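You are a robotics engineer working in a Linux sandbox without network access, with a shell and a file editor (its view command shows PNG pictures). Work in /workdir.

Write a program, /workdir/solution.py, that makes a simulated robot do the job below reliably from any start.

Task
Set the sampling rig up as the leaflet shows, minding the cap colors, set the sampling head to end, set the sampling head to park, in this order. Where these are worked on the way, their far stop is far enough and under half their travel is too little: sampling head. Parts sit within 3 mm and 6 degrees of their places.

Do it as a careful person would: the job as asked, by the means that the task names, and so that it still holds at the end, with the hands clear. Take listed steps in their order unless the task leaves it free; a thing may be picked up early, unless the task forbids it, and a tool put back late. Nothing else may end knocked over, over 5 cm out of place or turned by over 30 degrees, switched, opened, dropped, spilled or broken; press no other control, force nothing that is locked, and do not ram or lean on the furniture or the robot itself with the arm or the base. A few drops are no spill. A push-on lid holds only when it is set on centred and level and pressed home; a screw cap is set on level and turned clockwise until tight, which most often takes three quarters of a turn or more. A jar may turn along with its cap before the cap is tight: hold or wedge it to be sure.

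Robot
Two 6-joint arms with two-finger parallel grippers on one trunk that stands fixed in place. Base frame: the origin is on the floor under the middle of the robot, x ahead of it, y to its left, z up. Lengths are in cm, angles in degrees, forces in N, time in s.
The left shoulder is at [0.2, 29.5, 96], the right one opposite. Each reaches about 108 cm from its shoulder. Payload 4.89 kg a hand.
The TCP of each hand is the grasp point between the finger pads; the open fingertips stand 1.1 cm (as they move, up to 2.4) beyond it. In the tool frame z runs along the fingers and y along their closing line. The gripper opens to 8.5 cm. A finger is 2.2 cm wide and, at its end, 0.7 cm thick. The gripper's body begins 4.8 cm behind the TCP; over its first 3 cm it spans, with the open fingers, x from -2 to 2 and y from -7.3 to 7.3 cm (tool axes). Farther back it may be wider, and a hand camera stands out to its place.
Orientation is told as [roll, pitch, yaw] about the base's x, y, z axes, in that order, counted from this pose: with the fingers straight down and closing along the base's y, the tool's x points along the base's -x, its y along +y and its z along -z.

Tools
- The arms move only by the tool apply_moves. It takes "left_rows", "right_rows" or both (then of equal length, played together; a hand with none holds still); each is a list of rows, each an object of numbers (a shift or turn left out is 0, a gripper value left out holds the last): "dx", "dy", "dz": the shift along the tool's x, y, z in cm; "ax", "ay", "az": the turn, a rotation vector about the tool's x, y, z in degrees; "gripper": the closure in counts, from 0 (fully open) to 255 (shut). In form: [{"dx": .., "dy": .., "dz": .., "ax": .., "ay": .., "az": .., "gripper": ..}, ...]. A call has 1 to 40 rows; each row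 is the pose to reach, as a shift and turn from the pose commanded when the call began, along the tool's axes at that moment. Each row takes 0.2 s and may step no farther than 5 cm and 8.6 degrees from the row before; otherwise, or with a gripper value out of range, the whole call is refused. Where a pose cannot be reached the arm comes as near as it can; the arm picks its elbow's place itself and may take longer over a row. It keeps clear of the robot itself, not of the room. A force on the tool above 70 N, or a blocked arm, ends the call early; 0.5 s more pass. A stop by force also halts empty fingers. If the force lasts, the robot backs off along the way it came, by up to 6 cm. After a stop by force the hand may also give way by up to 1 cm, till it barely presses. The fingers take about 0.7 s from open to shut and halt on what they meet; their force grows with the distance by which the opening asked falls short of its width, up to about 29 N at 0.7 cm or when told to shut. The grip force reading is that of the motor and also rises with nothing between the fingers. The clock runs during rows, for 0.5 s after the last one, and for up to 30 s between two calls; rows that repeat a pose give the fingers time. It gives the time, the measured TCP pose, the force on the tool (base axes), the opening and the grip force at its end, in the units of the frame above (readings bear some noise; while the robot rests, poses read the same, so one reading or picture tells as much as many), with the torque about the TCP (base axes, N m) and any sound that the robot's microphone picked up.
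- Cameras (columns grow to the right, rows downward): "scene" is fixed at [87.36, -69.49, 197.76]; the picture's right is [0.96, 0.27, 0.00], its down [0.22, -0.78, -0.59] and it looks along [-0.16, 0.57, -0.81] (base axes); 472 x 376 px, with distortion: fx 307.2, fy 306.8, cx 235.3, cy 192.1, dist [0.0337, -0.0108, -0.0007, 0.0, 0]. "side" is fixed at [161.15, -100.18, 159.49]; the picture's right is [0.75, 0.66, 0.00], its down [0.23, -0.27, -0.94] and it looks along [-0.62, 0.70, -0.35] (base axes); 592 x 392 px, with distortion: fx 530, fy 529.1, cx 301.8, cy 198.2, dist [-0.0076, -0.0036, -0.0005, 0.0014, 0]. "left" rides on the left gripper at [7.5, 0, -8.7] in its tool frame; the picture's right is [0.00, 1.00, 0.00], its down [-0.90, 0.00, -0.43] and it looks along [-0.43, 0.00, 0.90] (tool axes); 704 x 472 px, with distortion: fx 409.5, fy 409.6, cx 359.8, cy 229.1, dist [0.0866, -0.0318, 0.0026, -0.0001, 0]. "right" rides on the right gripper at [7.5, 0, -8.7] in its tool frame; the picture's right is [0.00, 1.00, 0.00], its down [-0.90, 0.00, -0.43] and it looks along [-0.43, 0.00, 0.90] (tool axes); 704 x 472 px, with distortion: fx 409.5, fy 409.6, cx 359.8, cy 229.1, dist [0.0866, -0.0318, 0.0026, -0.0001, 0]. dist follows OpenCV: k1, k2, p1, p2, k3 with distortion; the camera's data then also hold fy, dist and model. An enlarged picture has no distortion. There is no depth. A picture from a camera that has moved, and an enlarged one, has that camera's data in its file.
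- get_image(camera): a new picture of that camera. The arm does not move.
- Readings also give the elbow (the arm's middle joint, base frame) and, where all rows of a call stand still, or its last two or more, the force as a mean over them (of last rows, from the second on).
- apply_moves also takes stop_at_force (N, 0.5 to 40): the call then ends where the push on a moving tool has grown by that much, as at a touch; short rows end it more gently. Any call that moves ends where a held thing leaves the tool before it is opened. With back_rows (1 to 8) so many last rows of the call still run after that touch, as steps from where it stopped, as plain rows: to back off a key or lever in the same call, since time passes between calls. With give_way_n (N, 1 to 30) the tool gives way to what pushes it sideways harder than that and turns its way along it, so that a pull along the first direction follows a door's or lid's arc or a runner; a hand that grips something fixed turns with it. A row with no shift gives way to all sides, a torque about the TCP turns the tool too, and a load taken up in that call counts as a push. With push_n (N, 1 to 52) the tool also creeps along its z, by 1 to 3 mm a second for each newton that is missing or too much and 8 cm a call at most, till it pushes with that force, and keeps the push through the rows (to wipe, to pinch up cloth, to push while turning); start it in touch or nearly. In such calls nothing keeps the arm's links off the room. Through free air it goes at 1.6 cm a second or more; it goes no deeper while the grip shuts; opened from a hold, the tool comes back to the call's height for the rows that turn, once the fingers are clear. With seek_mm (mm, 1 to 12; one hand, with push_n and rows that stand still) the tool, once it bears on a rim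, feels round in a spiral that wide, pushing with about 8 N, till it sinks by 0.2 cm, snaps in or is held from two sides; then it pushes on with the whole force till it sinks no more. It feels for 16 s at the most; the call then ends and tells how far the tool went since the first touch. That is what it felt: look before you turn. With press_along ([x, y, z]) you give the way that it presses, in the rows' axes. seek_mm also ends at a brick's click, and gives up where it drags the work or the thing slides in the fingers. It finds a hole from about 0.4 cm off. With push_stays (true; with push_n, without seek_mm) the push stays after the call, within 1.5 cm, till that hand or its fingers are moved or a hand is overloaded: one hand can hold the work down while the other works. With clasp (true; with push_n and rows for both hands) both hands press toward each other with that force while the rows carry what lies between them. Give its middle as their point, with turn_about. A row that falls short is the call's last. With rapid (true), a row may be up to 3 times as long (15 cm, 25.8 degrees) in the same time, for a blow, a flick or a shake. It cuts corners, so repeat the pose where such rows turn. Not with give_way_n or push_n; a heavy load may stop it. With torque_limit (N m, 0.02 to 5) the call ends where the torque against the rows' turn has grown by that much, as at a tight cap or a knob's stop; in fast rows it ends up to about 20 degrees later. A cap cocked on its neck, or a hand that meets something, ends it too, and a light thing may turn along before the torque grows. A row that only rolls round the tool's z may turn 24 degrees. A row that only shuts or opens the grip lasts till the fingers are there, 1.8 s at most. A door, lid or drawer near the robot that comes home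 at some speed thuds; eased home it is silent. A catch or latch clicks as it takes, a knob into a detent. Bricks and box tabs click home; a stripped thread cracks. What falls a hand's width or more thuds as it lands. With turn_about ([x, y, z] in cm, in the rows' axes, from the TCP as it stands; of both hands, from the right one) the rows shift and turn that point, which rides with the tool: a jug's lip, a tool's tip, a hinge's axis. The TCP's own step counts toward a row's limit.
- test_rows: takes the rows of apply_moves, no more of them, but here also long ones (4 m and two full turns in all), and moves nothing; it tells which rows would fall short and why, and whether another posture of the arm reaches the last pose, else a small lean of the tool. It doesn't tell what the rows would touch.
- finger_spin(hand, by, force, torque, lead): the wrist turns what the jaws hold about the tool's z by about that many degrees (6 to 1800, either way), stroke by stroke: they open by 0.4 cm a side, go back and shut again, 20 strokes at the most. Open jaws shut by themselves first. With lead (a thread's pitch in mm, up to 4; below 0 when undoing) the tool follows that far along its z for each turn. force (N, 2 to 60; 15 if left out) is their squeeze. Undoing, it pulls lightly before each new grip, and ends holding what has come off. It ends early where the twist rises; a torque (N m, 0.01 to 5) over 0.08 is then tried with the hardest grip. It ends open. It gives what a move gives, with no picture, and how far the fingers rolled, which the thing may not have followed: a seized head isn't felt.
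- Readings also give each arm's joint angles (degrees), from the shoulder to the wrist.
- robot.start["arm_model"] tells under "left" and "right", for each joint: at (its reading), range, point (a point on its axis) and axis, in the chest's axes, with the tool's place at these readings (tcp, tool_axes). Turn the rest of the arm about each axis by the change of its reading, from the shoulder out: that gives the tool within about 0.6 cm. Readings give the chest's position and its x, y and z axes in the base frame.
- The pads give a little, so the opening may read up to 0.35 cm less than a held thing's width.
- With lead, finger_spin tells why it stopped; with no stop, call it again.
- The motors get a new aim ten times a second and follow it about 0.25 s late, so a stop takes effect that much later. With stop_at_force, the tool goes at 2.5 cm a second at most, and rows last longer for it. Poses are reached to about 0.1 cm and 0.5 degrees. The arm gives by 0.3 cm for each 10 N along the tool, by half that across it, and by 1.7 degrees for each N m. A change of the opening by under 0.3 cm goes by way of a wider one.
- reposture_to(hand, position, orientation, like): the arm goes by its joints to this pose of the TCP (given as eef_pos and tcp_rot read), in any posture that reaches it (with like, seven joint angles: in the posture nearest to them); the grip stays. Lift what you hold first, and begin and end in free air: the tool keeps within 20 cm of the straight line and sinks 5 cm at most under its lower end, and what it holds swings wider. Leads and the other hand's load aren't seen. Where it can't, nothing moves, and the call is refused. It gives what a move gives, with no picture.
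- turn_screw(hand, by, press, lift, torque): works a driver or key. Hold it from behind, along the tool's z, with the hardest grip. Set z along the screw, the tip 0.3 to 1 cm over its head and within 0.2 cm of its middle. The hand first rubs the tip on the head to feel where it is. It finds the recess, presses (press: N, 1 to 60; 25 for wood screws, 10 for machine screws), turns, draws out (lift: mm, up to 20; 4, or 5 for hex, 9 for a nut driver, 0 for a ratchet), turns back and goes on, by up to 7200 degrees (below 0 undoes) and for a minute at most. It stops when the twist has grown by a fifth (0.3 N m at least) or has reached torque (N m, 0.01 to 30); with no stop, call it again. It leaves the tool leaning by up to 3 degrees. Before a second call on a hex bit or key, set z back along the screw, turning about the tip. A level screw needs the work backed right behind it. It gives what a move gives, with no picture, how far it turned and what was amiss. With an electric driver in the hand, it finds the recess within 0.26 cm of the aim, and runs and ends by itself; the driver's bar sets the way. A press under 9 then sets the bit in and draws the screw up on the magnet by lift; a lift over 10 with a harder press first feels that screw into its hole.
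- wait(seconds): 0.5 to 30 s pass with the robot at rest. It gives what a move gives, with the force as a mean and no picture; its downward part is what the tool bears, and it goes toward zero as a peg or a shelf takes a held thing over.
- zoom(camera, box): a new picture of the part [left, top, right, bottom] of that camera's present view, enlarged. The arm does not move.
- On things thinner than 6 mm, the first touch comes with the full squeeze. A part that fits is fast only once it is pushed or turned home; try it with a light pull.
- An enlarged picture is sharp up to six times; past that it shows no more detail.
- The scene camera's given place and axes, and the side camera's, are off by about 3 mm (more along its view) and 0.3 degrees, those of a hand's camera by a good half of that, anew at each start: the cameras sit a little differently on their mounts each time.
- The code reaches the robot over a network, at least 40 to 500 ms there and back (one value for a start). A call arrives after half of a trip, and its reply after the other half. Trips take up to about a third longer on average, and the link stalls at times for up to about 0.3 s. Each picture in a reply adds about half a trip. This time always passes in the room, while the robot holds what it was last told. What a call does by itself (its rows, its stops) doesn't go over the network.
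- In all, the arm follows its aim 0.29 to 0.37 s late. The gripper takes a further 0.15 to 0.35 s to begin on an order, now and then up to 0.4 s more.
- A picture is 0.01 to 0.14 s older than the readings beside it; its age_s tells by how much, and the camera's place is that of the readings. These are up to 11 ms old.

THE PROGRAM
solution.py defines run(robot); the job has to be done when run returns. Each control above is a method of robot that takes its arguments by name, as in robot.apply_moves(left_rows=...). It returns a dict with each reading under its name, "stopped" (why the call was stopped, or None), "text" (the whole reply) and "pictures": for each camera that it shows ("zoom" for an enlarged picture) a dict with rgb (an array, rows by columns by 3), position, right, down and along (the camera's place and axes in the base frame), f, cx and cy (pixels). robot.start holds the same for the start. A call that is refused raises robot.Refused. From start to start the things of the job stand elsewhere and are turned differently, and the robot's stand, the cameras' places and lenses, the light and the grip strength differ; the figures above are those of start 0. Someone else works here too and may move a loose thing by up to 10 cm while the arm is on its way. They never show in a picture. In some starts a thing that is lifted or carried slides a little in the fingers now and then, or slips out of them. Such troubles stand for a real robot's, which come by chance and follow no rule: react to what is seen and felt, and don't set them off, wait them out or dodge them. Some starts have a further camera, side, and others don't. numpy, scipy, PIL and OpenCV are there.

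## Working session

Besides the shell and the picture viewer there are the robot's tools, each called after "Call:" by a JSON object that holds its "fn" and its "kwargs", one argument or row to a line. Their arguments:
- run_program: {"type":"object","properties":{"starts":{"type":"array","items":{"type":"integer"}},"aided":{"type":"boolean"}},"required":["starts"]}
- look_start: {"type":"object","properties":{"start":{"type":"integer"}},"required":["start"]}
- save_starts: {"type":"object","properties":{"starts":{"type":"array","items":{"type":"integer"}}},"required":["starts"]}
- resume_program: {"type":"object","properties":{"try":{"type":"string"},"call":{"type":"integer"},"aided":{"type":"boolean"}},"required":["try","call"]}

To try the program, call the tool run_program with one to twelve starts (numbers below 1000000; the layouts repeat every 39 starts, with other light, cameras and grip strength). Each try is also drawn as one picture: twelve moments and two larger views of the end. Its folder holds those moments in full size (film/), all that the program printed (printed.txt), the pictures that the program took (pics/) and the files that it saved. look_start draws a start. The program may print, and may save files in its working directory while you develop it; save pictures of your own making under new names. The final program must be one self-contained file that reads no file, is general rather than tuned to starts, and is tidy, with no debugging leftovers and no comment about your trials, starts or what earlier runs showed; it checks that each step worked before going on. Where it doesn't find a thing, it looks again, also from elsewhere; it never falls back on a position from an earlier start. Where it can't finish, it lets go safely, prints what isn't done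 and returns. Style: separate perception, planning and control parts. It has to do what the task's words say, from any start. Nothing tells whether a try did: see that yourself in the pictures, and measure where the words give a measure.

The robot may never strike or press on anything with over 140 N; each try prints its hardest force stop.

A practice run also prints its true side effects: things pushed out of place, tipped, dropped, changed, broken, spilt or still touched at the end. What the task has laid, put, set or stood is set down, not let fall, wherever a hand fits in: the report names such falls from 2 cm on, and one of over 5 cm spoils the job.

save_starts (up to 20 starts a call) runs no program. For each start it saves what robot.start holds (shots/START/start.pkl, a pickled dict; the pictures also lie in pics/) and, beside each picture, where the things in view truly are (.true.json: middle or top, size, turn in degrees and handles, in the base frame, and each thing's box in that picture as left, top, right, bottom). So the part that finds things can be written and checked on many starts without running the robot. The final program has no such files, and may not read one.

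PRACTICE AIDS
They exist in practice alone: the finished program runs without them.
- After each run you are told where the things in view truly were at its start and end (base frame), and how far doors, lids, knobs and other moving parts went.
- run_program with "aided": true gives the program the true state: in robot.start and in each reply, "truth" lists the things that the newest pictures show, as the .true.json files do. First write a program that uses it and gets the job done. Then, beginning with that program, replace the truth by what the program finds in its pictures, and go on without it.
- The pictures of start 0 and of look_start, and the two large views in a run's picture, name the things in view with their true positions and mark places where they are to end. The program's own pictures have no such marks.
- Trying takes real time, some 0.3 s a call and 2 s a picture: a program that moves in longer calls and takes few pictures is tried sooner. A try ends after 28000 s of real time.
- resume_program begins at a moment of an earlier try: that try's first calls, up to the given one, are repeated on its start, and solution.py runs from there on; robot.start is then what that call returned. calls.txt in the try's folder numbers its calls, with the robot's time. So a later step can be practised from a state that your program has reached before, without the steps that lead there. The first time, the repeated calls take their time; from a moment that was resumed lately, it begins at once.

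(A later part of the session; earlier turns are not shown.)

```bash
cd /workdir; cat src/e_parts.py src/f_routes.py
```

```text
from d_rig import *  # build: drop
from z_weights import WEIGHTS  # build: drop

# =====================================================================================
# Perception: the loose parts
# =====================================================================================

LAYERS = [("down", 3, 16), ("conv", 16, 16), ("down", 16, 32), ("conv", 32, 32), ("down", 32, 32), ("conv", 32, 32),
          ("down", 32, 32), ("conv", 32, 32), ("conv", 32, 32), ("up", 32, 32), ("conv", 32, 32), ("up", 32, 32),
          ("conv", 32, 32), ("up", 32, 16), ("conv", 16, 32), ("out", 32, len(CLASSES))]
OPENINGS = ("mouth", "well")
LARGEST_SCALE = 27.0


@cache
def network():
    """Matrix and bias of each layer. WEIGHTS holds, for each, the columns' scales, the bias and the rounded matrix."""
    data, at, layers = lzma.decompress(base64.b85decode("".join(WEIGHTS.split()))), 0, []
    for kind, inputs, outputs in LAYERS:
        rows, columns = inputs * {"down": 4, "conv": 9}.get(kind, 1), outputs * (4 if kind == "up" else 1)
        scale, bias = np.frombuffer(data, np.float16, 2 * columns, at).astype(np.float32).reshape(2, columns)
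        layers.append((np.frombuffer(data, np.int8, rows * columns, at + 4 * columns).reshape(rows, columns) * scale, bias))
        at += (4 + rows) * columns
    return layers


def classify(rgb, white):
    """The probability of each class at every second pixel, by a small U-shaped convolutional network."""
    height, width = rgb.shape[:2]
    x = np.pad((np.sqrt(rgb / np.float32(white)) - 0.7) * 4, ((0, -height % 16), (0, -width % 16), (0, 0)), mode="edge")
    skips = []
    for (kind, inputs, outputs), (matrix, bias) in zip(LAYERS, network()):
        h, w = x.shape[:2]
        if kind == "down":
            skips.append(x)
            x = np.maximum(x.reshape(h // 2, 2, w // 2, -1).swapaxes(1, 2).reshape(h // 2, w // 2, -1) @ matrix + bias, 0)
        elif kind == "conv":
            padded = np.pad(x, ((1, 1), (1, 1), (0, 0)))
            rows = np.concatenate([padded[:, k:k + w] for k in range(3)], axis=-1)
            total = sum(rows[k:k + h] @ part for k, part in enumerate(np.split(matrix, 3)))
            x = np.maximum(total + bias + (x if inputs == outputs else 0), 0)
        elif kind == "up":
            x = (x @ matrix + bias).reshape(h, w, 2, -1).swapaxes(1, 2).reshape(2 * h, 2 * w, -1) + skips.pop()
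        else:
            x = x @ matrix + bias
    x = np.exp(x - x.max(axis=-1, keepdims=True))[:height // 2, :width // 2]
    return x / x.sum(axis=-1, keepdims=True)


def label(view, focus):
    """Adds the class maps to a view, working at a size that suits things as far away as the focus."""
    size = 2 * np.round(view.size / 2 * min(1.0, LARGEST_SCALE / view.scale_at(focus))).astype(int)
    chances = classify(cv2.resize(view.rgb, tuple(size), interpolation=cv2.INTER_AREA), np.percentile(view.rgb, 85) + 10)
    view.labels = np.round(255 * np.moveaxis(chances, -1, 0)).astype(np.uint8)
    return view


def class_map(view, names):
    total = view.labels[[CLASSES.index(name) for name in set(names)]].sum(axis=0, dtype=np.float32) / 255
    return cv2.resize(total, tuple(view.size), interpolation=cv2.INTER_LINEAR)


def in_sight(view, points, solids, slack=0.3):
    """Which points lie in the picture, hidden neither by the hand's fingers nor by the solids."""
    uv = view.project(points)
    seen = view.inside(uv) & ~pick(view.fingers, uv) & ((points - view.eye) @ view.T[:3, 2] > 1)
    rays, lengths = unit(points - view.eye), np.linalg.norm(points - view.eye, axis=-1)
    middle = points.reshape(-1, 3).mean(axis=0)
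    spread, toward = np.linalg.norm(points - middle, axis=-1).max(), unit(middle - view.eye)
    for solid in solids:
        if np.linalg.norm(np.cross(solid.T[:3, 3] - view.eye, toward)) < spread + np.linalg.norm(solid.half):
            seen &= solid.entry(view.eye, rays) > lengths - slack
    return seen


@dataclass(eq=False)
class Part:
    """A loose part, with the name of the seat that it is in, and the views that showed it where it now is."""
    kind: Kind
    T: np.ndarray
    seat: str = None
    views: list = field(default_factory=list)

    @property
    def middle(self):
        return apply(self.T, self.kind.middle)

    def solids(self):
        return [section.carried(self.T, "part") for section in self.kind.sections if section.name not in OPENINGS]


def compare(kind, T, view, occluders):
    """How well a part at T matches a view: the overlap of expected and seen classes (0 to 1), and the area in sight."""
    sections = [section.carried(T) for section in kind.sections]
    uv = view.project(np.vstack([section.corners() for section in sections]))
    scale = view.scale_at(apply(T, kind.middle))
    step = max(1.0, 0.08 * kind.width * scale)
    low, high = np.maximum(uv.min(axis=0), 0), np.minimum(uv.max(axis=0), view.size - 1)
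    grid = np.stack(np.meshgrid(*[np.arange(a, b, step) for a, b in zip(low, high)]), axis=-1).reshape(-1, 2)
    if not len(grid):
        return 0.0, 0.0
    rays = view.rays(grid)
    entries = np.stack([section.entry(view.eye, rays) for section in sections])
    hit = np.isfinite(entries.min(axis=0))
    if not hit.any():
        return 0.0, 0.0
    seen = in_sight(view, view.eye + rays[hit] * entries.min(axis=0)[hit, None], occluders, 0.1)
    classes = np.array([CLASSES.index(section.name) for section in sections])[entries.argmin(axis=0)[hit][seen]]
    chances = pick(np.moveaxis(view.labels, 0, -1), (grid[hit][seen] + 0.5) * view.labels.shape[2] / view.size[0] - 0.5) / 255
    area = (step / scale) ** 2
    if not len(classes):
        return 0.0, 0.0
    present, counts = np.unique(classes, return_counts=True)
    match = np.average([chances[classes == c, c].mean() for c in present], weights=np.sqrt(counts))
    return float(match), area * len(classes)


def agreement(kind, T, views, occluders):
    """The match over all views that show enough of the part, and how many do."""
    matches = [match for match, area in (compare(kind, T, view, occluders) for view in views) if area > 0.4 * kind.width**2]
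    return (float(np.mean(matches)) if matches else 0.0), len(matches)


def part_marks(kind, T, view, occluders, reach):
    """The outlines of a part's sections as found in the class maps of one view."""
    marks, openings = [], [section.name for section in kind.sections if section.name in OPENINGS]
    bodies = [section for section in kind.sections if section.name not in OPENINGS]
    pixels = max(2.5, reach * view.scale_at(apply(T, kind.middle)))
    for section in kind.sections:
        if section.name in OPENINGS and dot(unit(view.eye - apply(T, section.T[:3, 3])), T[:3, 2]) < 0.3:
            continue
        points, normals = outline(view, section.corners(), T, 3.0)
        others = [body.carried(T) for body in bodies if body is not section and section.name not in OPENINGS]
        inward = apply(T, points + 0.08 * unit(section.T[:3, 3] - points))
        keep = in_sight(view, apply(T, points), occluders) & in_sight(view, inward, others, 0.15)
        if keep.sum() > 2:
            image = class_map(view, [section.name] + openings)
            marks.append(mark_edges(view, image, points[keep], normals[keep], T, pixels, 0.3))
    return marks


def fit_part(kind, T, views, occluders, reaches, stiffness=None):
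    """Fits a part's pose to its outlines. stiffness(T) gives residuals that hold the pose to what is known of it."""
    centre = pose(kind.middle)
    for reach in reaches:
        marks = [m for view in views for m in part_marks(kind, T, view, occluders, reach) if len(m.points)]
        if not marks:
            break

        def moved(x):
            return nudged(T @ centre, x) @ inverse(centre)

        def misfit(x):
            at = moved(x)
            return np.concatenate([m.misfit(at) for m in marks])

        def prior(x):
            return np.concatenate([x * [1, 1, 1, 0.1, 0.1, 0.1], stiffness(moved(x)) if stiffness else []])

        T = moved(robust_solve(misfit, 6, prior, max(1.0, 6 * reach))[0])
    return T


def standing_on(level):
    """A stiffness that keeps a part upright with its foot at this height."""
    return lambda T: 3000 * np.array([T[0, 2], T[1, 2], 0.2 * (T[2, 3] - level)])


def held_like(expected, tool):
    """A stiffness that lets a held part slide and pivot between the pads, and hardly do anything else."""
    def stiffness(T):
        motion = inverse(tool) @ T @ inverse(expected) @ tool
        return np.concatenate([apply(motion, [0, 0, 1.5]) - [0, 0, 1.5], turn_of(motion[:3, :3])]) * [8, 60, 8, 6, 0.6, 6]
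    return stiffness


def fit_held(kind, expected, tool, view):
    """The pose of a held part, from the picture of the hand that holds it."""
    return expected


class Ballot:
    """A grid of points in a box, on which views vote for the classes that they show there."""

    def __init__(self, views, region, shut_out):
        self.views, self.shape = views, np.ceil(region.half / 0.2).astype(int)
        cells = (np.indices(self.shape).reshape(3, -1).T + 0.5) / self.shape
        self.points = apply(region.T, (2 * cells - 1) * region.half)
        allowed = np.all([solid.distance(self.points) > 0 for solid in shut_out], axis=0)
        self.sights, self.count = [], np.zeros(len(self.points), np.float32)
        for view in views:
            uv = view.project(self.points)
            seen = np.flatnonzero(allowed & view.inside(uv) & ~pick(view.fingers, uv))
            self.sights.append((seen, np.round(uv[seen]).astype(np.int16)))
            self.count[seen] += 1

    def spots(self, name, apart, count):
        """The likeliest places of a class, best first."""
        total = np.zeros_like(self.count)
        for view, (seen, uv) in zip(self.views, self.sights):
            total[seen] += class_map(view, [name])[uv[:, 1], uv[:, 0]]
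        score = np.where(total > 1.2, total / (self.count + 0.5), 0).reshape(self.shape) ** 2
        score = ndimage.gaussian_filter(score, apart / 1.6, mode="constant")
        peaks = np.flatnonzero((score == ndimage.maximum_filter(score, 2 * int(apart / 0.8) + 1)) & (score > 0.02))
        return self.points[peaks[np.argsort(-score.ravel()[peaks])[:count]]]


def attitudes(kind):
    """Orientations in which to try a part first."""
    if kind.name == "block":
        leans = turn([[0, 0, 0], [12, 0, 0], [-12, 0, 0], [0, 14, 0], [0, -14, 0]])
        return (turn(np.arange(0, 180, 4.0)[:, None] * UP)[:, None] @ leans).reshape(-1, 3, 3)
    tilts = range(15, 181, 15) if kind.name != "syringe" else (15, 60, 75, 90)
    return turn([[0, 0, 0]] + [tilt * heading(azimuth) for tilt in tilts
                               for azimuth in np.linspace(0, 360, int(24 * np.sin(np.radians(tilt))) + 1, endpoint=False)])


def guess_poses(kind, spot, views, floor):
    """The best few poses that put the part's first section (the block: one of its wells) at the spot."""
    R = attitudes(kind)
    anchors = [section.T[:3, 3] for section in (kind.sections[1:] if kind.name == "block" else kind.sections[:1])]
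    T = np.concatenate([pose(spot - R @ anchor, R) for anchor in anchors])
    bodies = [section for section in kind.sections if section.name not in OPENINGS]
    probes = np.vstack([(b.corners()[::4 if b.round else 1] - b.T[:3, 3]) * 0.75 + b.T[:3, 3] for b in bodies])
    holes = np.array([s.T[:3, 3] for s in kind.sections if s.name in OPENINGS]).reshape(-1, 3)
    score = -0.3 * len(views) * np.maximum(floor - 0.3 - apply(T, probes)[..., 2].min(axis=1), 0)
    for view in views:
        score += pick(class_map(view, [s.name for s in kind.sections]), view.project(apply(T, probes))).mean(axis=1)
        if len(holes):
            facing = dot(unit(view.eye - spot), T[:, :3, 2]) > 0.2
            score += 0.5 * facing * (pick(class_map(view, OPENINGS), view.project(apply(T, holes))).mean(axis=1) - 0.3)
    return T[np.argsort(-score)[:3]]


def find_part(kind, ballot, occluders, floor, known):
    """The best match for a part of this kind other than the known parts; None if there is no good one."""
    sign, size = ("well", 1.2) if kind.name == "block" else (kind.sections[0].name, min(kind.width, 2.4))
    best, best_match = None, 0.55
    for spot in ballot.spots(sign, size, 5):
        if any(solid.distance(spot) < 0.3 for part in known if part.kind is kind for solid in part.solids()):
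            continue
        near = sorted((view for view in ballot.views if view.inside(view.project(spot))), key=lambda v: -v.scale_at(spot))[:6]
        for T in guess_poses(kind, spot, near, floor):
            T = fit_part(kind, T, near, occluders, (0.8, 0.4, 0.25))
            match, count = agreement(kind, T, near, occluders)
            middle = apply(T, kind.middle)
            clear = middle[2] > floor and all(np.linalg.norm(part.middle - middle) > 1.0 for part in known)
            if match > best_match and count >= 2 and clear:
                best, best_match = Part(kind, T, views=near), match
            if best_match > 0.8:
                return best
    return best
from c_views import *  # build: drop

# =====================================================================================
# Planning: free space, routes and viewpoints
# =====================================================================================


def carry_balls(T, balls):
    return np.column_stack([apply(T, balls[:, :3]), balls[:, 3]])


def clearance(balls, solids, far):
    """For each set of balls (..., n, 4): its least distance from the solids, or far if that is more."""
    least = np.full(balls.shape[:-1], far)
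    if least.size:
        low, high = balls[..., :3].reshape(-1, 3).min(axis=0), balls[..., :3].reshape(-1, 3).max(axis=0)
        for solid in solids:
            if solid.distance((low + high) / 2) < np.linalg.norm(high - low) / 2 + balls[..., 3].max() + far:
                least = np.minimum(least, solid.distance(balls[..., :3]) - balls[..., 3])
    return least.min(axis=-1)


class Body:
    """Balls that move as one, sorted into bunches so that those far from a solid can be passed over."""

    def __init__(self, balls):
        bunches = [balls]
        while len(bunches[0]) > 20:
            bunches = [half for b in bunches
                       for half in np.array_split(b[np.argsort(b[:, np.ptp(b[:, :3], axis=0).argmax()])], 2)]
        self.bunches = np.array([np.resize(bunch, bunches[0].shape) for bunch in bunches])
        self.middles = self.bunches[..., :3].mean(axis=1)
        self.extents = (np.linalg.norm(self.bunches[..., :3] - self.middles[:, None], axis=-1) + self.bunches[..., 3]).max(axis=1)
        self.middle = self.middles.mean(axis=0)
        self.extent = (np.linalg.norm(self.middles - self.middle, axis=1) + self.extents).max()

    def clearance(self, T, solids, far):
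        """For each pose: the least distance from the solids, or far if that is more."""
        shape, T = T.shape[:-2], T.reshape(-1, 4, 4)
        least, middle, middles = np.full(len(T), far), apply(T, self.middle), apply(T, self.middles)
        for solid in solids:
            near = np.flatnonzero(solid.distance(middle) - self.extent < least)
            if len(near):
                at, bunch = np.nonzero(solid.distance(middles[near]) - self.extents < least[near, None])
                balls = self.bunches[bunch]
                gaps = solid.distance(apply(T[near[at]], balls[..., :3])) - balls[..., 3]
                np.minimum.at(least, near[at], gaps.min(axis=1))
        return least.reshape(shape)


def line(a, b, step=1.5, turn_step=5.0):
    """Poses along the straight way from a to b, both included."""
    twist = turn_of(b[:3, :3] @ a[:3, :3].T)
    count = int(np.ceil(max(np.linalg.norm(b[:3, 3] - a[:3, 3]) / step, np.linalg.norm(twist) / turn_step, 1)))
    share = np.linspace(0, 1, count + 1)[:, None]
    return pose(a[:3, 3] * (1 - share) + b[:3, 3] * share, turn(share * twist) @ a[:3, :3])


@dataclass
class Space:
    """What one arm has to keep clear of. load: balls that cover what it holds, in tool axes."""
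    kinematics: Kinematics
    solids: list
    gap: float = FULL_GAP
    load: np.ndarray = field(default_factory=lambda: np.zeros((0, 4)))

    def arm_room(self, T):
        """Room that the arm's links have at tool poses T (< 0: out of reach or too near something)."""
        _, chain, room = self.kinematics.solve(T)
        ok = room > 0
        room[ok] = np.minimum(room[ok], clearance(link_balls(chain[ok]), self.solids, 6.0) - 0.7)
        return room

    @cached_property
    def hand(self):
        return Body(np.vstack([finger_balls(self.gap), HAND_BODY, self.load]))

    def hand_room(self, T, far):
        return self.hand.clearance(T, self.solids, far)

    def allows(self, path, margin):
        """Whether a path keeps the margin, which may taper to the room there is at its two ends."""
        q = self.kinematics.solve(path)[0]
        arm = self.arm_room(path)
        if np.abs(np.diff(q, axis=0)).max(initial=0) > 30 or arm.min() < min(0.0, arm[0] - 0.2):
            return False
        hand = self.hand_room(path, margin)
        run = np.concatenate([[0], np.cumsum(np.linalg.norm(np.diff(path[:, :3, 3], axis=0), axis=1))])
        taper = np.minimum(hand[0] + 0.2 * np.maximum(run - 5, 0), hand[-1] + 0.2 * np.maximum(run[-1] - run - 5, 0))
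        return bool(np.all(hand >= np.minimum(margin, taper - 0.1) - 1e-6))

    def swing(self, a, b):
        """Poses from a to b with all joints moving evenly."""
        qa, qb = self.kinematics.solve(np.stack([a, b]))[0]
        path = self.kinematics.forward(np.linspace(qa, qb, int(np.abs(qb - qa)[:3].sum() / 1.5 + np.abs(qb - qa).max() / 4) + 2))
        path[0], path[-1] = a, b
        return path

    def ways_out(self, T, height):
        """Poses at least this high to which the tool can rise from T, straight up or drawing back toward the shoulder."""
        rise = max(height - T[2, 3], 0.0)
        inward = unit((self.kinematics.base - T[:3, 3]) * [1, 1, 0])
        for back in (0, 5, 10, 16):
            top = shifted(T, rise * UP + back * inward)
            if self.kinematics.solve(top)[2] > 0:
                knee = shifted(T, min(rise, 3.0) * UP)
                return np.concatenate([line(T, knee), line(knee, top)[1:]]) if back else line(T, top)
        return None

    def route(self, a, b, floor, margin=1.5):
        """A free path between two tool poses, as low as may be; None if there is none."""
        tried = set()
        for height in floor + np.array([0, 9, 12, 16, 21, 26, 31, 37, 44]):
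            key = (max(height, a[2, 3]), max(height, b[2, 3]))
            rise, fall = self.ways_out(a, height), self.ways_out(b, height)
            if key in tried or rise is None or fall is None:
                continue
            tried.add(key)
            for middle in (line(rise[-1], fall[-1]), self.swing(rise[-1], fall[-1])):
                path = np.concatenate([rise, middle[1:], fall[-2::-1]])
                if self.allows(path, margin):
                    return path
        return self.detour(a, b, floor, margin)

    def detour(self, a, b, floor, margin):
        """A free path by way of a pose drawn in toward the shoulder."""
        for height, reach in itertools.product((12, 22, 32, 40), (42, 52, 34)):
            rise, fall = self.ways_out(a, floor + height), self.ways_out(b, floor + height)
            if rise is None or fall is None:
                continue
            legs = [rise]
            for end in (rise[-1], fall[-1]):
                out = unit((end[:3, 3] - self.kinematics.base) * [1, 1, 0])
                drawn_in = pose(self.kinematics.base * [1, 1, 0] + reach * out + (floor + 36) * UP,
                                frame_along((0, 0, 0), -UP, end[:3, 0])[:3, :3])
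                legs.append(self.swing(legs[-1][-1], drawn_in)[1:])
            path = np.concatenate(legs + [self.swing(legs[-1][-1], fall[-1])[1:], fall[-2::-1]])
            if self.allows(path, margin):
                return path
        return None


def tool_poses_facing(target, distances, tilts, azimuths, rolls=(0,)):
    """Tool poses whose camera faces the target, tilted from straight down toward each azimuth."""
    distance, tilt, azimuth, roll = np.array(list(itertools.product(distances, tilts, azimuths, rolls)), float).T
    R = (turn(azimuth[:, None] * UP) @ turn(tilt[:, None] * [0, -1, 0]) @ turn([180, 0, 0]) @ turn([0, 0, -90])
         @ turn(roll[:, None] * UP))
    return pose(target - distance[:, None] * R[:, :, 2], R) @ inverse(CAMERA_MOUNT)


def hidden(eyes, points, solids):
    """For each eye, the share of the points that the solids hide."""
    covered = np.zeros((len(eyes), len(points)), bool)
    for k, point in enumerate(points):
        rays, lengths = unit(eyes - point), np.linalg.norm(eyes - point, axis=1)
        for solid in solids:
            if solid.distance(point) > 0:
                covered[:, k] |= solid.entry(point, rays) < lengths
    return covered.mean(axis=1)


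def viewpoints(space, now, points, occluders, distance, tilt, earlier):
    """Tool poses for a picture of the points from about this distance and tilt, unlike the earlier views, with costs."""
    target = points.mean(axis=0)
    tools = tool_poses_facing(target, distance * np.array([1, 1.25, 1.6]), range(2, 63, 12), range(0, 360, 20), (-35, 0, 35))
    tools = tools[space.arm_room(tools) > 0.3]
    tools = tools[space.hand_room(tools, 3.0) > 2.5]
    eyes = (tools @ CAMERA_MOUNT)[:, :3, 3]
    joints = space.kinematics.solve(np.concatenate([now[None], tools]))[0]
    cost = (np.abs(angle_between(eyes - target, UP) - tilt) / 15 + 3 * (np.linalg.norm(eyes - target, axis=1) / distance - 1)
            + np.abs(joints[1:] - joints[0]).max(axis=1) / 120 + 8 * hidden(eyes, points, occluders))
    for view in earlier:
        if view.inside(view.project(target)):
            cost += 3 * np.maximum(1 - angle_between(eyes - target, view.eye - target) / 35, 0)
    order = np.argsort(cost)[:4]
    return list(zip(cost[order], tools[order]))
```

```bash
cd /workdir; cat src/g_moves.py
```

```text
from e_parts import *  # build: drop
from f_routes import *  # build: drop

# =====================================================================================
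# Planning: what is where, and how to move a part
# =====================================================================================

BACK_OFF = 6.0
OVER_RIM = 1.2
PLAY = 0.7
LEAST_ROOM = 0.1
RELAY_COST = 7.0


@dataclass
class Seat:
    """The pose in which a part is to be left, and how deep it sits there. A passing place has no name."""
    T: np.ndarray
    depth: float = 0.0
    name: str = None


@dataclass
class World:
    """What is known of the bench. misses: tool poses at which something went wrong."""
    stage: np.ndarray
    board: np.ndarray
    travel: float = 0.0
    parts: list = field(default_factory=list)
    misses: list = field(default_factory=list)

    @property
    def head(self):
        return self.stage @ pose([0, HEAD_PARK - self.travel, HEAD_HEIGHT])

    @property
    def leaflet(self):
        return self.board @ LEAFLET_BY_BOARD

    def supports(self):
        return [BENCH.carried(self.board), BOARD.carried(self.board), PLATE.carried(self.stage)]

    def fixtures(self):
        return ([solid.carried(self.stage) for solid in GANTRY + RINGS + STOPS]
                + [solid.carried(self.head) for solid in HEAD_SOLIDS]
                + [solid.carried(self.board) for solid in [SLEEVE, *BOARD_RACKS]]
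                + [solid.carried(self.leaflet) for solid in LEAFLET_SOLIDS])

    def surroundings(self):
        return ROBOT_SOLIDS + [solid.carried(self.board) for solid in APPARATUS]

    def loose(self, *without):
        return [solid for part in self.parts if part not in without for solid in part.solids()]

    def occluders(self, *without):
        return self.supports()[1:] + self.fixtures() + self.loose(*without)

    def solids(self, *without):
        return self.supports() + self.fixtures() + self.surroundings() + self.loose(*without)

    def seated(self, name):
        return next((part for part in self.parts if part.seat == name), None)

    def riders(self):
        """The parts that sit in the head."""
        body = HEAD_BODY.carried(self.head)
        return [part for part in self.parts if any(body.distance(solid.T[:3, 3]) < 1.5 for solid in part.solids())]

    def slid(self, travel):
        """This world with the head, and all that it carries, at another place on its rail."""
        shift, riders = (self.travel - travel) * self.stage[:3, 1], self.riders()
        parts = [Part(part.kind, shifted(part.T, shift), part.seat) if part in riders else part for part in self.parts]
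        return World(self.stage, self.board, travel, parts, self.misses)

    def seat(self, name):
        """A seat by its name: "block", "well 1" to "well 5" from the PARK side, a ring's, "pocket 1" or 2, "hole"."""
        word, _, number = name.partition(" ")
        if word == "well":
            block = self.seated("block").T
            wells = sorted(WELLS, key=lambda well: -dot(block[:3, 1], self.stage[:3, 1]) * well[1])
            return Seat(block @ pose([*wells[int(number) - 1], KINDS["block"].height - WELL_DEPTH]), WELL_DEPTH, name)
        if word == "pocket":
            return Seat(self.head @ pose([*POCKETS[int(number) - 1], -POCKET_DEPTH]), POCKET_DEPTH, name)
        if word == "hole":
            return Seat(self.head @ pose([*SYRINGE_HOLE, -HUB_HEIGHT]), HUB_HEIGHT, name)
        if word == "block":
            return Seat(self.stage @ pose([*BLOCK_SEAT, 0]), STOP_HEIGHT, name)
        return Seat(self.stage @ pose([*CUP_SEATS[word], 0]), RING_HEIGHT, name)

    def level_under(self, points):
        """The height of the bench, board or plate at each place."""
        level = np.full(points.shape[:-1], self.board[2, 3])
        for solid in self.supports()[1:]:
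            top = solid.T[2, 3] + solid.half[2]
            level = np.where(solid.distance(points * [1, 1, 0] + top * UP) < 0.01, top, level)
        return level

    def free_spots(self, part):
        """Level places with room for this part, and how much room each has."""
        radius = part.kind.width / 2
        grid = apply(self.board, lattice(np.arange(-10, 16, 1.5), np.arange(-19, 56, 1.5), [0])[:, :3])
        grid[:, 2] = self.level_under(grid)
        reserved = box("block seat", (-2, 2), (-7.5, 7.5), (0, 3)).carried(self.seat("block").T)
        solids = self.fixtures() + self.surroundings() + self.loose(part) + [reserved, PLUG.carried(self.board)]
        room = np.min([solid.distance(grid + lift * UP) for solid in solids for lift in (0.4, 3, 9)], axis=0) - radius
        keep = (room > 1.2) & (np.ptp(self.level_under(grid[:, None] + circle(radius + 1.2, 0, count=8)), axis=1) == 0)
        return grid[keep], room[keep]


def sits_in(part, seat):
    """Whether a part is at a seat, to well within what the task allows."""
    return np.linalg.norm(part.middle - apply(seat.T, part.kind.middle)) < 0.27 and angle_between(part.T[:3, 2], UP) < 6


def centred(kind, held):
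    """A part's pose in tool axes once the pads have squared it up between them."""
    line_of_pads = np.array([0.0, 1.0, 0.0])
    z = unit(held[:3, 2] * [1, 0, 1])
    x = line_of_pads * np.sign(held[1, 0]) if kind.name == "block" else held[:3, 0]
    centre = apply(held, kind.middle) * [1, 0, 1]
    return frame_along(centre - kind.height / 2 * z, z, x)


def seating(seat, near, held, kind):
    """The tool pose next to a given one that puts a part held like this at the seat's pose."""
    now = near @ held
    x = seat[:3, 0] * np.sign(dot(seat[:3, 0], now[:3, 0])) if kind.name == "block" else now[:3, 0]
    return frame_along(seat[:3, 3], seat[:3, 2], x) @ inverse(held)


def load_balls(kind):
    """Balls that cover a part, in its own axes."""
    if kind.name == "block":
        return np.vstack([lattice([-0.8, 0.8], np.linspace(-6.3, 6.3, 9), [1.3], 1.3), lattice([-2, 2], [-7.5, 7.5], [0, 2.6])])
    return np.vstack([beads(s.T[:3, 3] - (s.half[2] - 0.5 * s.half[0]) * UP, s.T[:3, 3] + (s.half[2] - 0.5 * s.half[0]) * UP,
                            s.half[0], 0.8) for s in kind.sections if s.name not in OPENINGS])


def grasp_pose(kind, tilt, low, shallow=False):
    """The tool's pose in the part's axes. It leans by tilt about its closing line, the pads' lowest corner at low."""
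    sine, cosine = abs(np.sin(np.radians(tilt))), abs(np.cos(np.radians(tilt)))
    across = min(1.2 * sine, kind.width / 2 - 0.2 - PAD_HALF * cosine) if shallow else 1.2 * sine
    height = low + PAD_HALF * sine
    R = turn([0, tilt, 0]) @ TOOL_DOWN
    pad_end = np.array([-np.sign(tilt) * across, 0, height if abs(tilt) <= 90 else kind.height - height])
    return pose(pad_end - fingertip(kind.width) * R[:, 2], R)


@cache
def grasps_of(name):
    """The grasps of a kind of part (or of the knob), and how much each is to be avoided."""
    kind, options = {**KINDS, "knob": KNOB_KIND}[name], []
    tilts = [0] + [sign * tilt for tilt in (15, 30, 45, 60, 75, 88, 135) for sign in (1, -1)]
    for tilt, (rank, low), shallow in itertools.product(tilts, enumerate(kind.grip_heights), (False, True)):
        T = grasp_pose(kind, tilt, low, shallow)
        cost = (tilt / 45) ** 2 + 0.5 * rank + 0.5 * shallow + 0.3 * (tilt < 0)
        if name == "block" and not shallow and abs(tilt) < 50:
            options += [(pose([0, along, 0], turn([0, 0, 90])) @ T, cost + abs(along)) for along in (0, -1.5, 1.5, -3, 3)]
        elif name != "block" and not (shallow and (abs(tilt) < 40 or np.allclose(T, grasp_pose(kind, tilt, low)))):
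            options.append((T, cost))
    return np.array([T for T, _ in options]), np.array([cost for _, cost in options])


def backed_off(T, distance=BACK_OFF):
    return shifted(T, -distance * T[..., :3, 2])


def lift_for(part):
    """How far a part has to rise to be free of any holder."""
    return HUB_HEIGHT + 1.8 if part.kind.name == "syringe" and part.T[2, 2] > 0.8 else 4.0


@cache
def gripping_hand(width, play):
    """The hand as it comes to a part of this width, with the pads where they will be once shut on it."""
    return Body(np.vstack([finger_balls(width + play), pad_balls(width - 0.1), HAND_BODY + [0, 0, 0, 0.4]]))


class Dock:
    """The ways in which one hand can hold a part at one place: a cost for each grasp and spin about the part's axis."""

    def __init__(self, kinematics, world, kind, T, lift, grasps, without=()):
        self.width, self.lift = kind.width, lift
        self.space = Space(kinematics, world.solids(*without))
        self.groups = [[s] for s in world.supports()] + [
            [s for s in world.fixtures() + world.surroundings() if s.name != kind.name], world.loose(*without)]
        if kind.name != "block":
            T = frame_along(T[:3, 3], T[:3, 2], -UP if abs(T[2, 2]) < 0.99 else world.stage[:3, 0])
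        spins = np.arange(0, 360, 180.0 if kind.name == "block" else 10.0)
        self.tools = T @ pose(R=turn(spins[:, None] * UP)) @ grasps[:, None]
        self.cost = np.full(self.tools.shape[:2], np.inf)
        self.checked = np.zeros(self.cost.shape, bool)
        ends = np.stack([self.tools, backed_off(self.tools), shifted(self.tools, lift * UP)])
        reach = kinematics.solve(ends)[2].min(axis=0)
        ok = (reach > 0) & (self.tools[..., 2, 2] < 0.05)
        self.extra = 0.3 * np.maximum(3 - reach, 0) + 0.5 * (1 + self.tools[..., 2, 2])
        for miss in world.misses:
            alike = np.linalg.norm(self.tools[..., :3, 3] - miss[:3, 3], axis=-1) < 1.0
            self.extra += 3.0 * alike * (np.abs(dot(self.tools[..., :3, 1], miss[:3, 1])) > 0.93)
        plug = PLUG.carried(world.board)
        self.extra += 1.0 * (plug.distance(self.tools[..., :3, 3] + 2.4 * self.tools[..., :3, 2]) < 0.5 * kind.width + 0.8)
        self.cost[ok] = self.extra[ok] + self.crowding(self.tools[ok][:, None])

    def crowding(self, paths, play=PLAY):
        """The cost of how near the hand comes to things along each path."""
        total = np.zeros(len(paths))
        for group in self.groups:
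            ok = np.isfinite(total)
            room = gripping_hand(self.width, play).clearance(paths[ok], group, 0.7).min(axis=-1)
            total[ok] += np.where(room < LEAST_ROOM, np.inf, 3 * ((0.7 - room) / 0.6) ** 2)
        return total

    def best(self, grasp):
        """The best spin for this grasp, checked along the hand's way in and out."""
        while True:
            at = grasp, np.argmin(self.cost[grasp])
            if self.checked[at] or np.isinf(self.cost[at]):
                return at
            T = self.tools[at]
            path = np.concatenate([line(backed_off(T), T, 0.8), line(T, shifted(T, self.lift * UP), 0.8)])
            jump = np.abs(np.diff(self.space.kinematics.solve(path)[0], axis=0)).max()
            free = jump < 30 and self.space.arm_room(path[::2]).min() > 0
            self.cost[at] = self.extra[at] + self.crowding(path[None])[0] if free else np.inf
            self.checked[at] = True

    def opening(self, T):
        """The widest useful opening with which to come to a tool pose."""
        path = line(backed_off(T), T, 0.8)[None]
        least = self.crowding(path)[0]
        return self.width + next(play for play in (2.0, 1.5, 1.1, PLAY) if self.crowding(path, play)[0] <= least + 0.4)


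@dataclass
class Move:
    """One hand takes a part at the tool pose pick, coming with this opening, and leaves it at a seat."""
    side: str
    part: Part
    seat: Seat
    pick: np.ndarray
    place: np.ndarray
    opening: float
    cost: float


class Planner:
    """Chooses hands and grasps, and passing places where a part cannot go straight to its seat."""

    def __init__(self, kinematics, world):
        self.kinematics, self.world = kinematics, world

    def docks(self, kind, T, lift, without):
        return {side: Dock(kinematics, self.world, kind, T, lift, grasps_of(kind.name)[0], without)
                for side, kinematics in self.kinematics.items()}

    def join(self, part, seat, picks, places):
        """The cheapest move between two sets of docks; None if no grasp suits both."""
        moves = []
        for side in self.kinematics:
            pick, place = picks[side], places[side]
            while True:
                total = grasps_of(part.kind.name)[1] + pick.cost.min(axis=1) + place.cost.min(axis=1)
                grasp = np.argmin(total)
                if np.isinf(total[grasp]):
                    break
                a, b = pick.best(grasp), place.best(grasp)
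                if grasps_of(part.kind.name)[1][grasp] + pick.cost[a] + place.cost[b] <= total[grasp]:
                    moves.append(Move(side, part, seat, pick.tools[a], place.tools[b], pick.opening(pick.tools[a]), total[grasp]))
                    break
        return min(moves, key=lambda move: move.cost, default=None)

    def passing_places(self, part, toward, count):
        """Places at which to leave a part for a while, best first; one that is upside down is laid on its side."""
        spots, room = self.world.free_spots(part)
        spans = [np.linalg.norm(spots - kinematics.base, axis=1) for kinematics in self.kinematics.values()]
        badness = (2 * np.maximum(4.5 - room, 0) + 0.3 * np.maximum(np.max(spans, axis=0) - 78, 0)
                   + 0.05 * (np.linalg.norm(spots - part.middle, axis=1) + np.linalg.norm(spots - toward, axis=1)))
        chosen = []
        for spot in spots[np.argsort(badness)]:
            if len(chosen) < count and all(np.linalg.norm(spot - other) > 7 for other in [*chosen, part.middle]):
                chosen.append(spot)
        if part.T[2, 2] > -0.6:
            return [Seat(pose(spot)) for spot in chosen]
        return [Seat(frame_along(spot + part.kind.width / 2 * UP - part.kind.height / 2 * axis, axis))
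                for spot in chosen[:2] for axis in heading(np.arange(0, 360, 90.0))]

    def first_move(self, part, seat, ignored=()):
        """The first move that brings a part toward its seat, with the cost of all of them; None if there is none."""
        kind, without = part.kind, (part, *ignored)
        picks = self.docks(kind, part.T, lift_for(part), without)
        if all(np.isinf(dock.cost).all() for dock in picks.values()):
            return None
        places = self.docks(kind, seat.T, seat.depth + OVER_RIM, without)
        best = self.join(part, seat, picks, places)
        if kind.name in ("block", "syringe"):
            return best
        for tried, stop in enumerate(self.passing_places(part, seat.T[:3, 3], 8)):
            if best and best.cost < RELAY_COST + 2 + 2 * tried:
                break
            between = self.docks(kind, stop.T, 4.0, without)
            first = self.join(part, stop, picks, between)
            second = first and self.join(part, seat, between, places)
            if first and (second or stop.T[2, 2] < 0.5):
                first.cost += RELAY_COST + (second.cost if second else 20)
                best = min(first, best or first, key=lambda move: move.cost)
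        return best

    def clearing_move(self, part, seat):
        """A move that takes away a neighbour which is in the way; None if none would help."""
        options = []
        for other in self.world.parts:
            apart = min(solid.distance(part.middle) for solid in other.solids())
            if other is part or other.seat or other.kind.name in ("block", "syringe") or apart > 9:
                continue
            then = self.first_move(part, seat, [other])
            picks = then and self.docks(other.kind, other.T, lift_for(other), [other])
            for stop in self.passing_places(other, other.middle, 5) if then else ():
                if np.linalg.norm(stop.T[:3, 3] - part.middle) > 10:
                    move = self.join(other, stop, picks, self.docks(other.kind, stop.T, 4.0, [other]))
                    if move:
                        move.cost += RELAY_COST + then.cost
                        options.append(move)
                        break
        return min(options, key=lambda move: move.cost, default=None)

    def placing(self, side, part, held, seat, near):
        """The tool pose that seats a part held like this (its pose in tool axes), near a given one; None if there is none."""
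        dock = Dock(self.kinematics[side], self.world, part.kind, seat.T, seat.depth + OVER_RIM, inverse(held)[None], [part])
        dock.extra += np.linalg.norm(turn_of(near[:3, :3].T @ dock.tools[0, :, :3, :3]), axis=-1) / 60
        dock.cost += dock.extra
        at = dock.best(0)
        return dock.tools[at] if np.isfinite(dock.cost[at]) else None

    def slide(self, goal):
        """The hand, the grip on the knob and the opening that take the head farthest toward a travel, and how far."""
        grasps, dislike = grasps_of("knob")
        count = int(abs(goal - self.world.travel) / 4) + 2
        options = []
        for side, kinematics in self.kinematics.items():
            worst = None
            for reached, travel in enumerate(np.linspace(self.world.travel, goal, count)):
                world = self.world.slid(travel)
                dock = Dock(kinematics, world, KNOB_KIND, world.head @ KNOB_FOOT, 0.0, grasps)
                first = dock if worst is None else first
                worst = dock.cost if worst is None else np.maximum(worst, dock.cost)
                cost = worst + dislike[:, None] + 2 * np.abs(dot(dock.tools[..., :3, 1], world.stage[:3, 0]))
                for at in zip(*np.unravel_index(np.argsort(cost, axis=None)[:20], cost.shape)):
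                    a, b = first.tools[at], dock.tools[at]
                    path = np.concatenate([line(backed_off(a), a), line(a, b), line(b, backed_off(b))])
                    smooth = np.abs(np.diff(kinematics.solve(path)[0], axis=0)).max() < 30
                    if reached and np.isfinite(cost[at]) and smooth and dock.space.arm_room(path).min() > 0:
                        options.append((cost[at] - 10 * reached, side, a, first, travel))
                        break
        if not options:
            return None
        _, side, grip, dock, travel = min(options, key=lambda option: option[0])
        return side, grip, dock.opening(grip), travel
```

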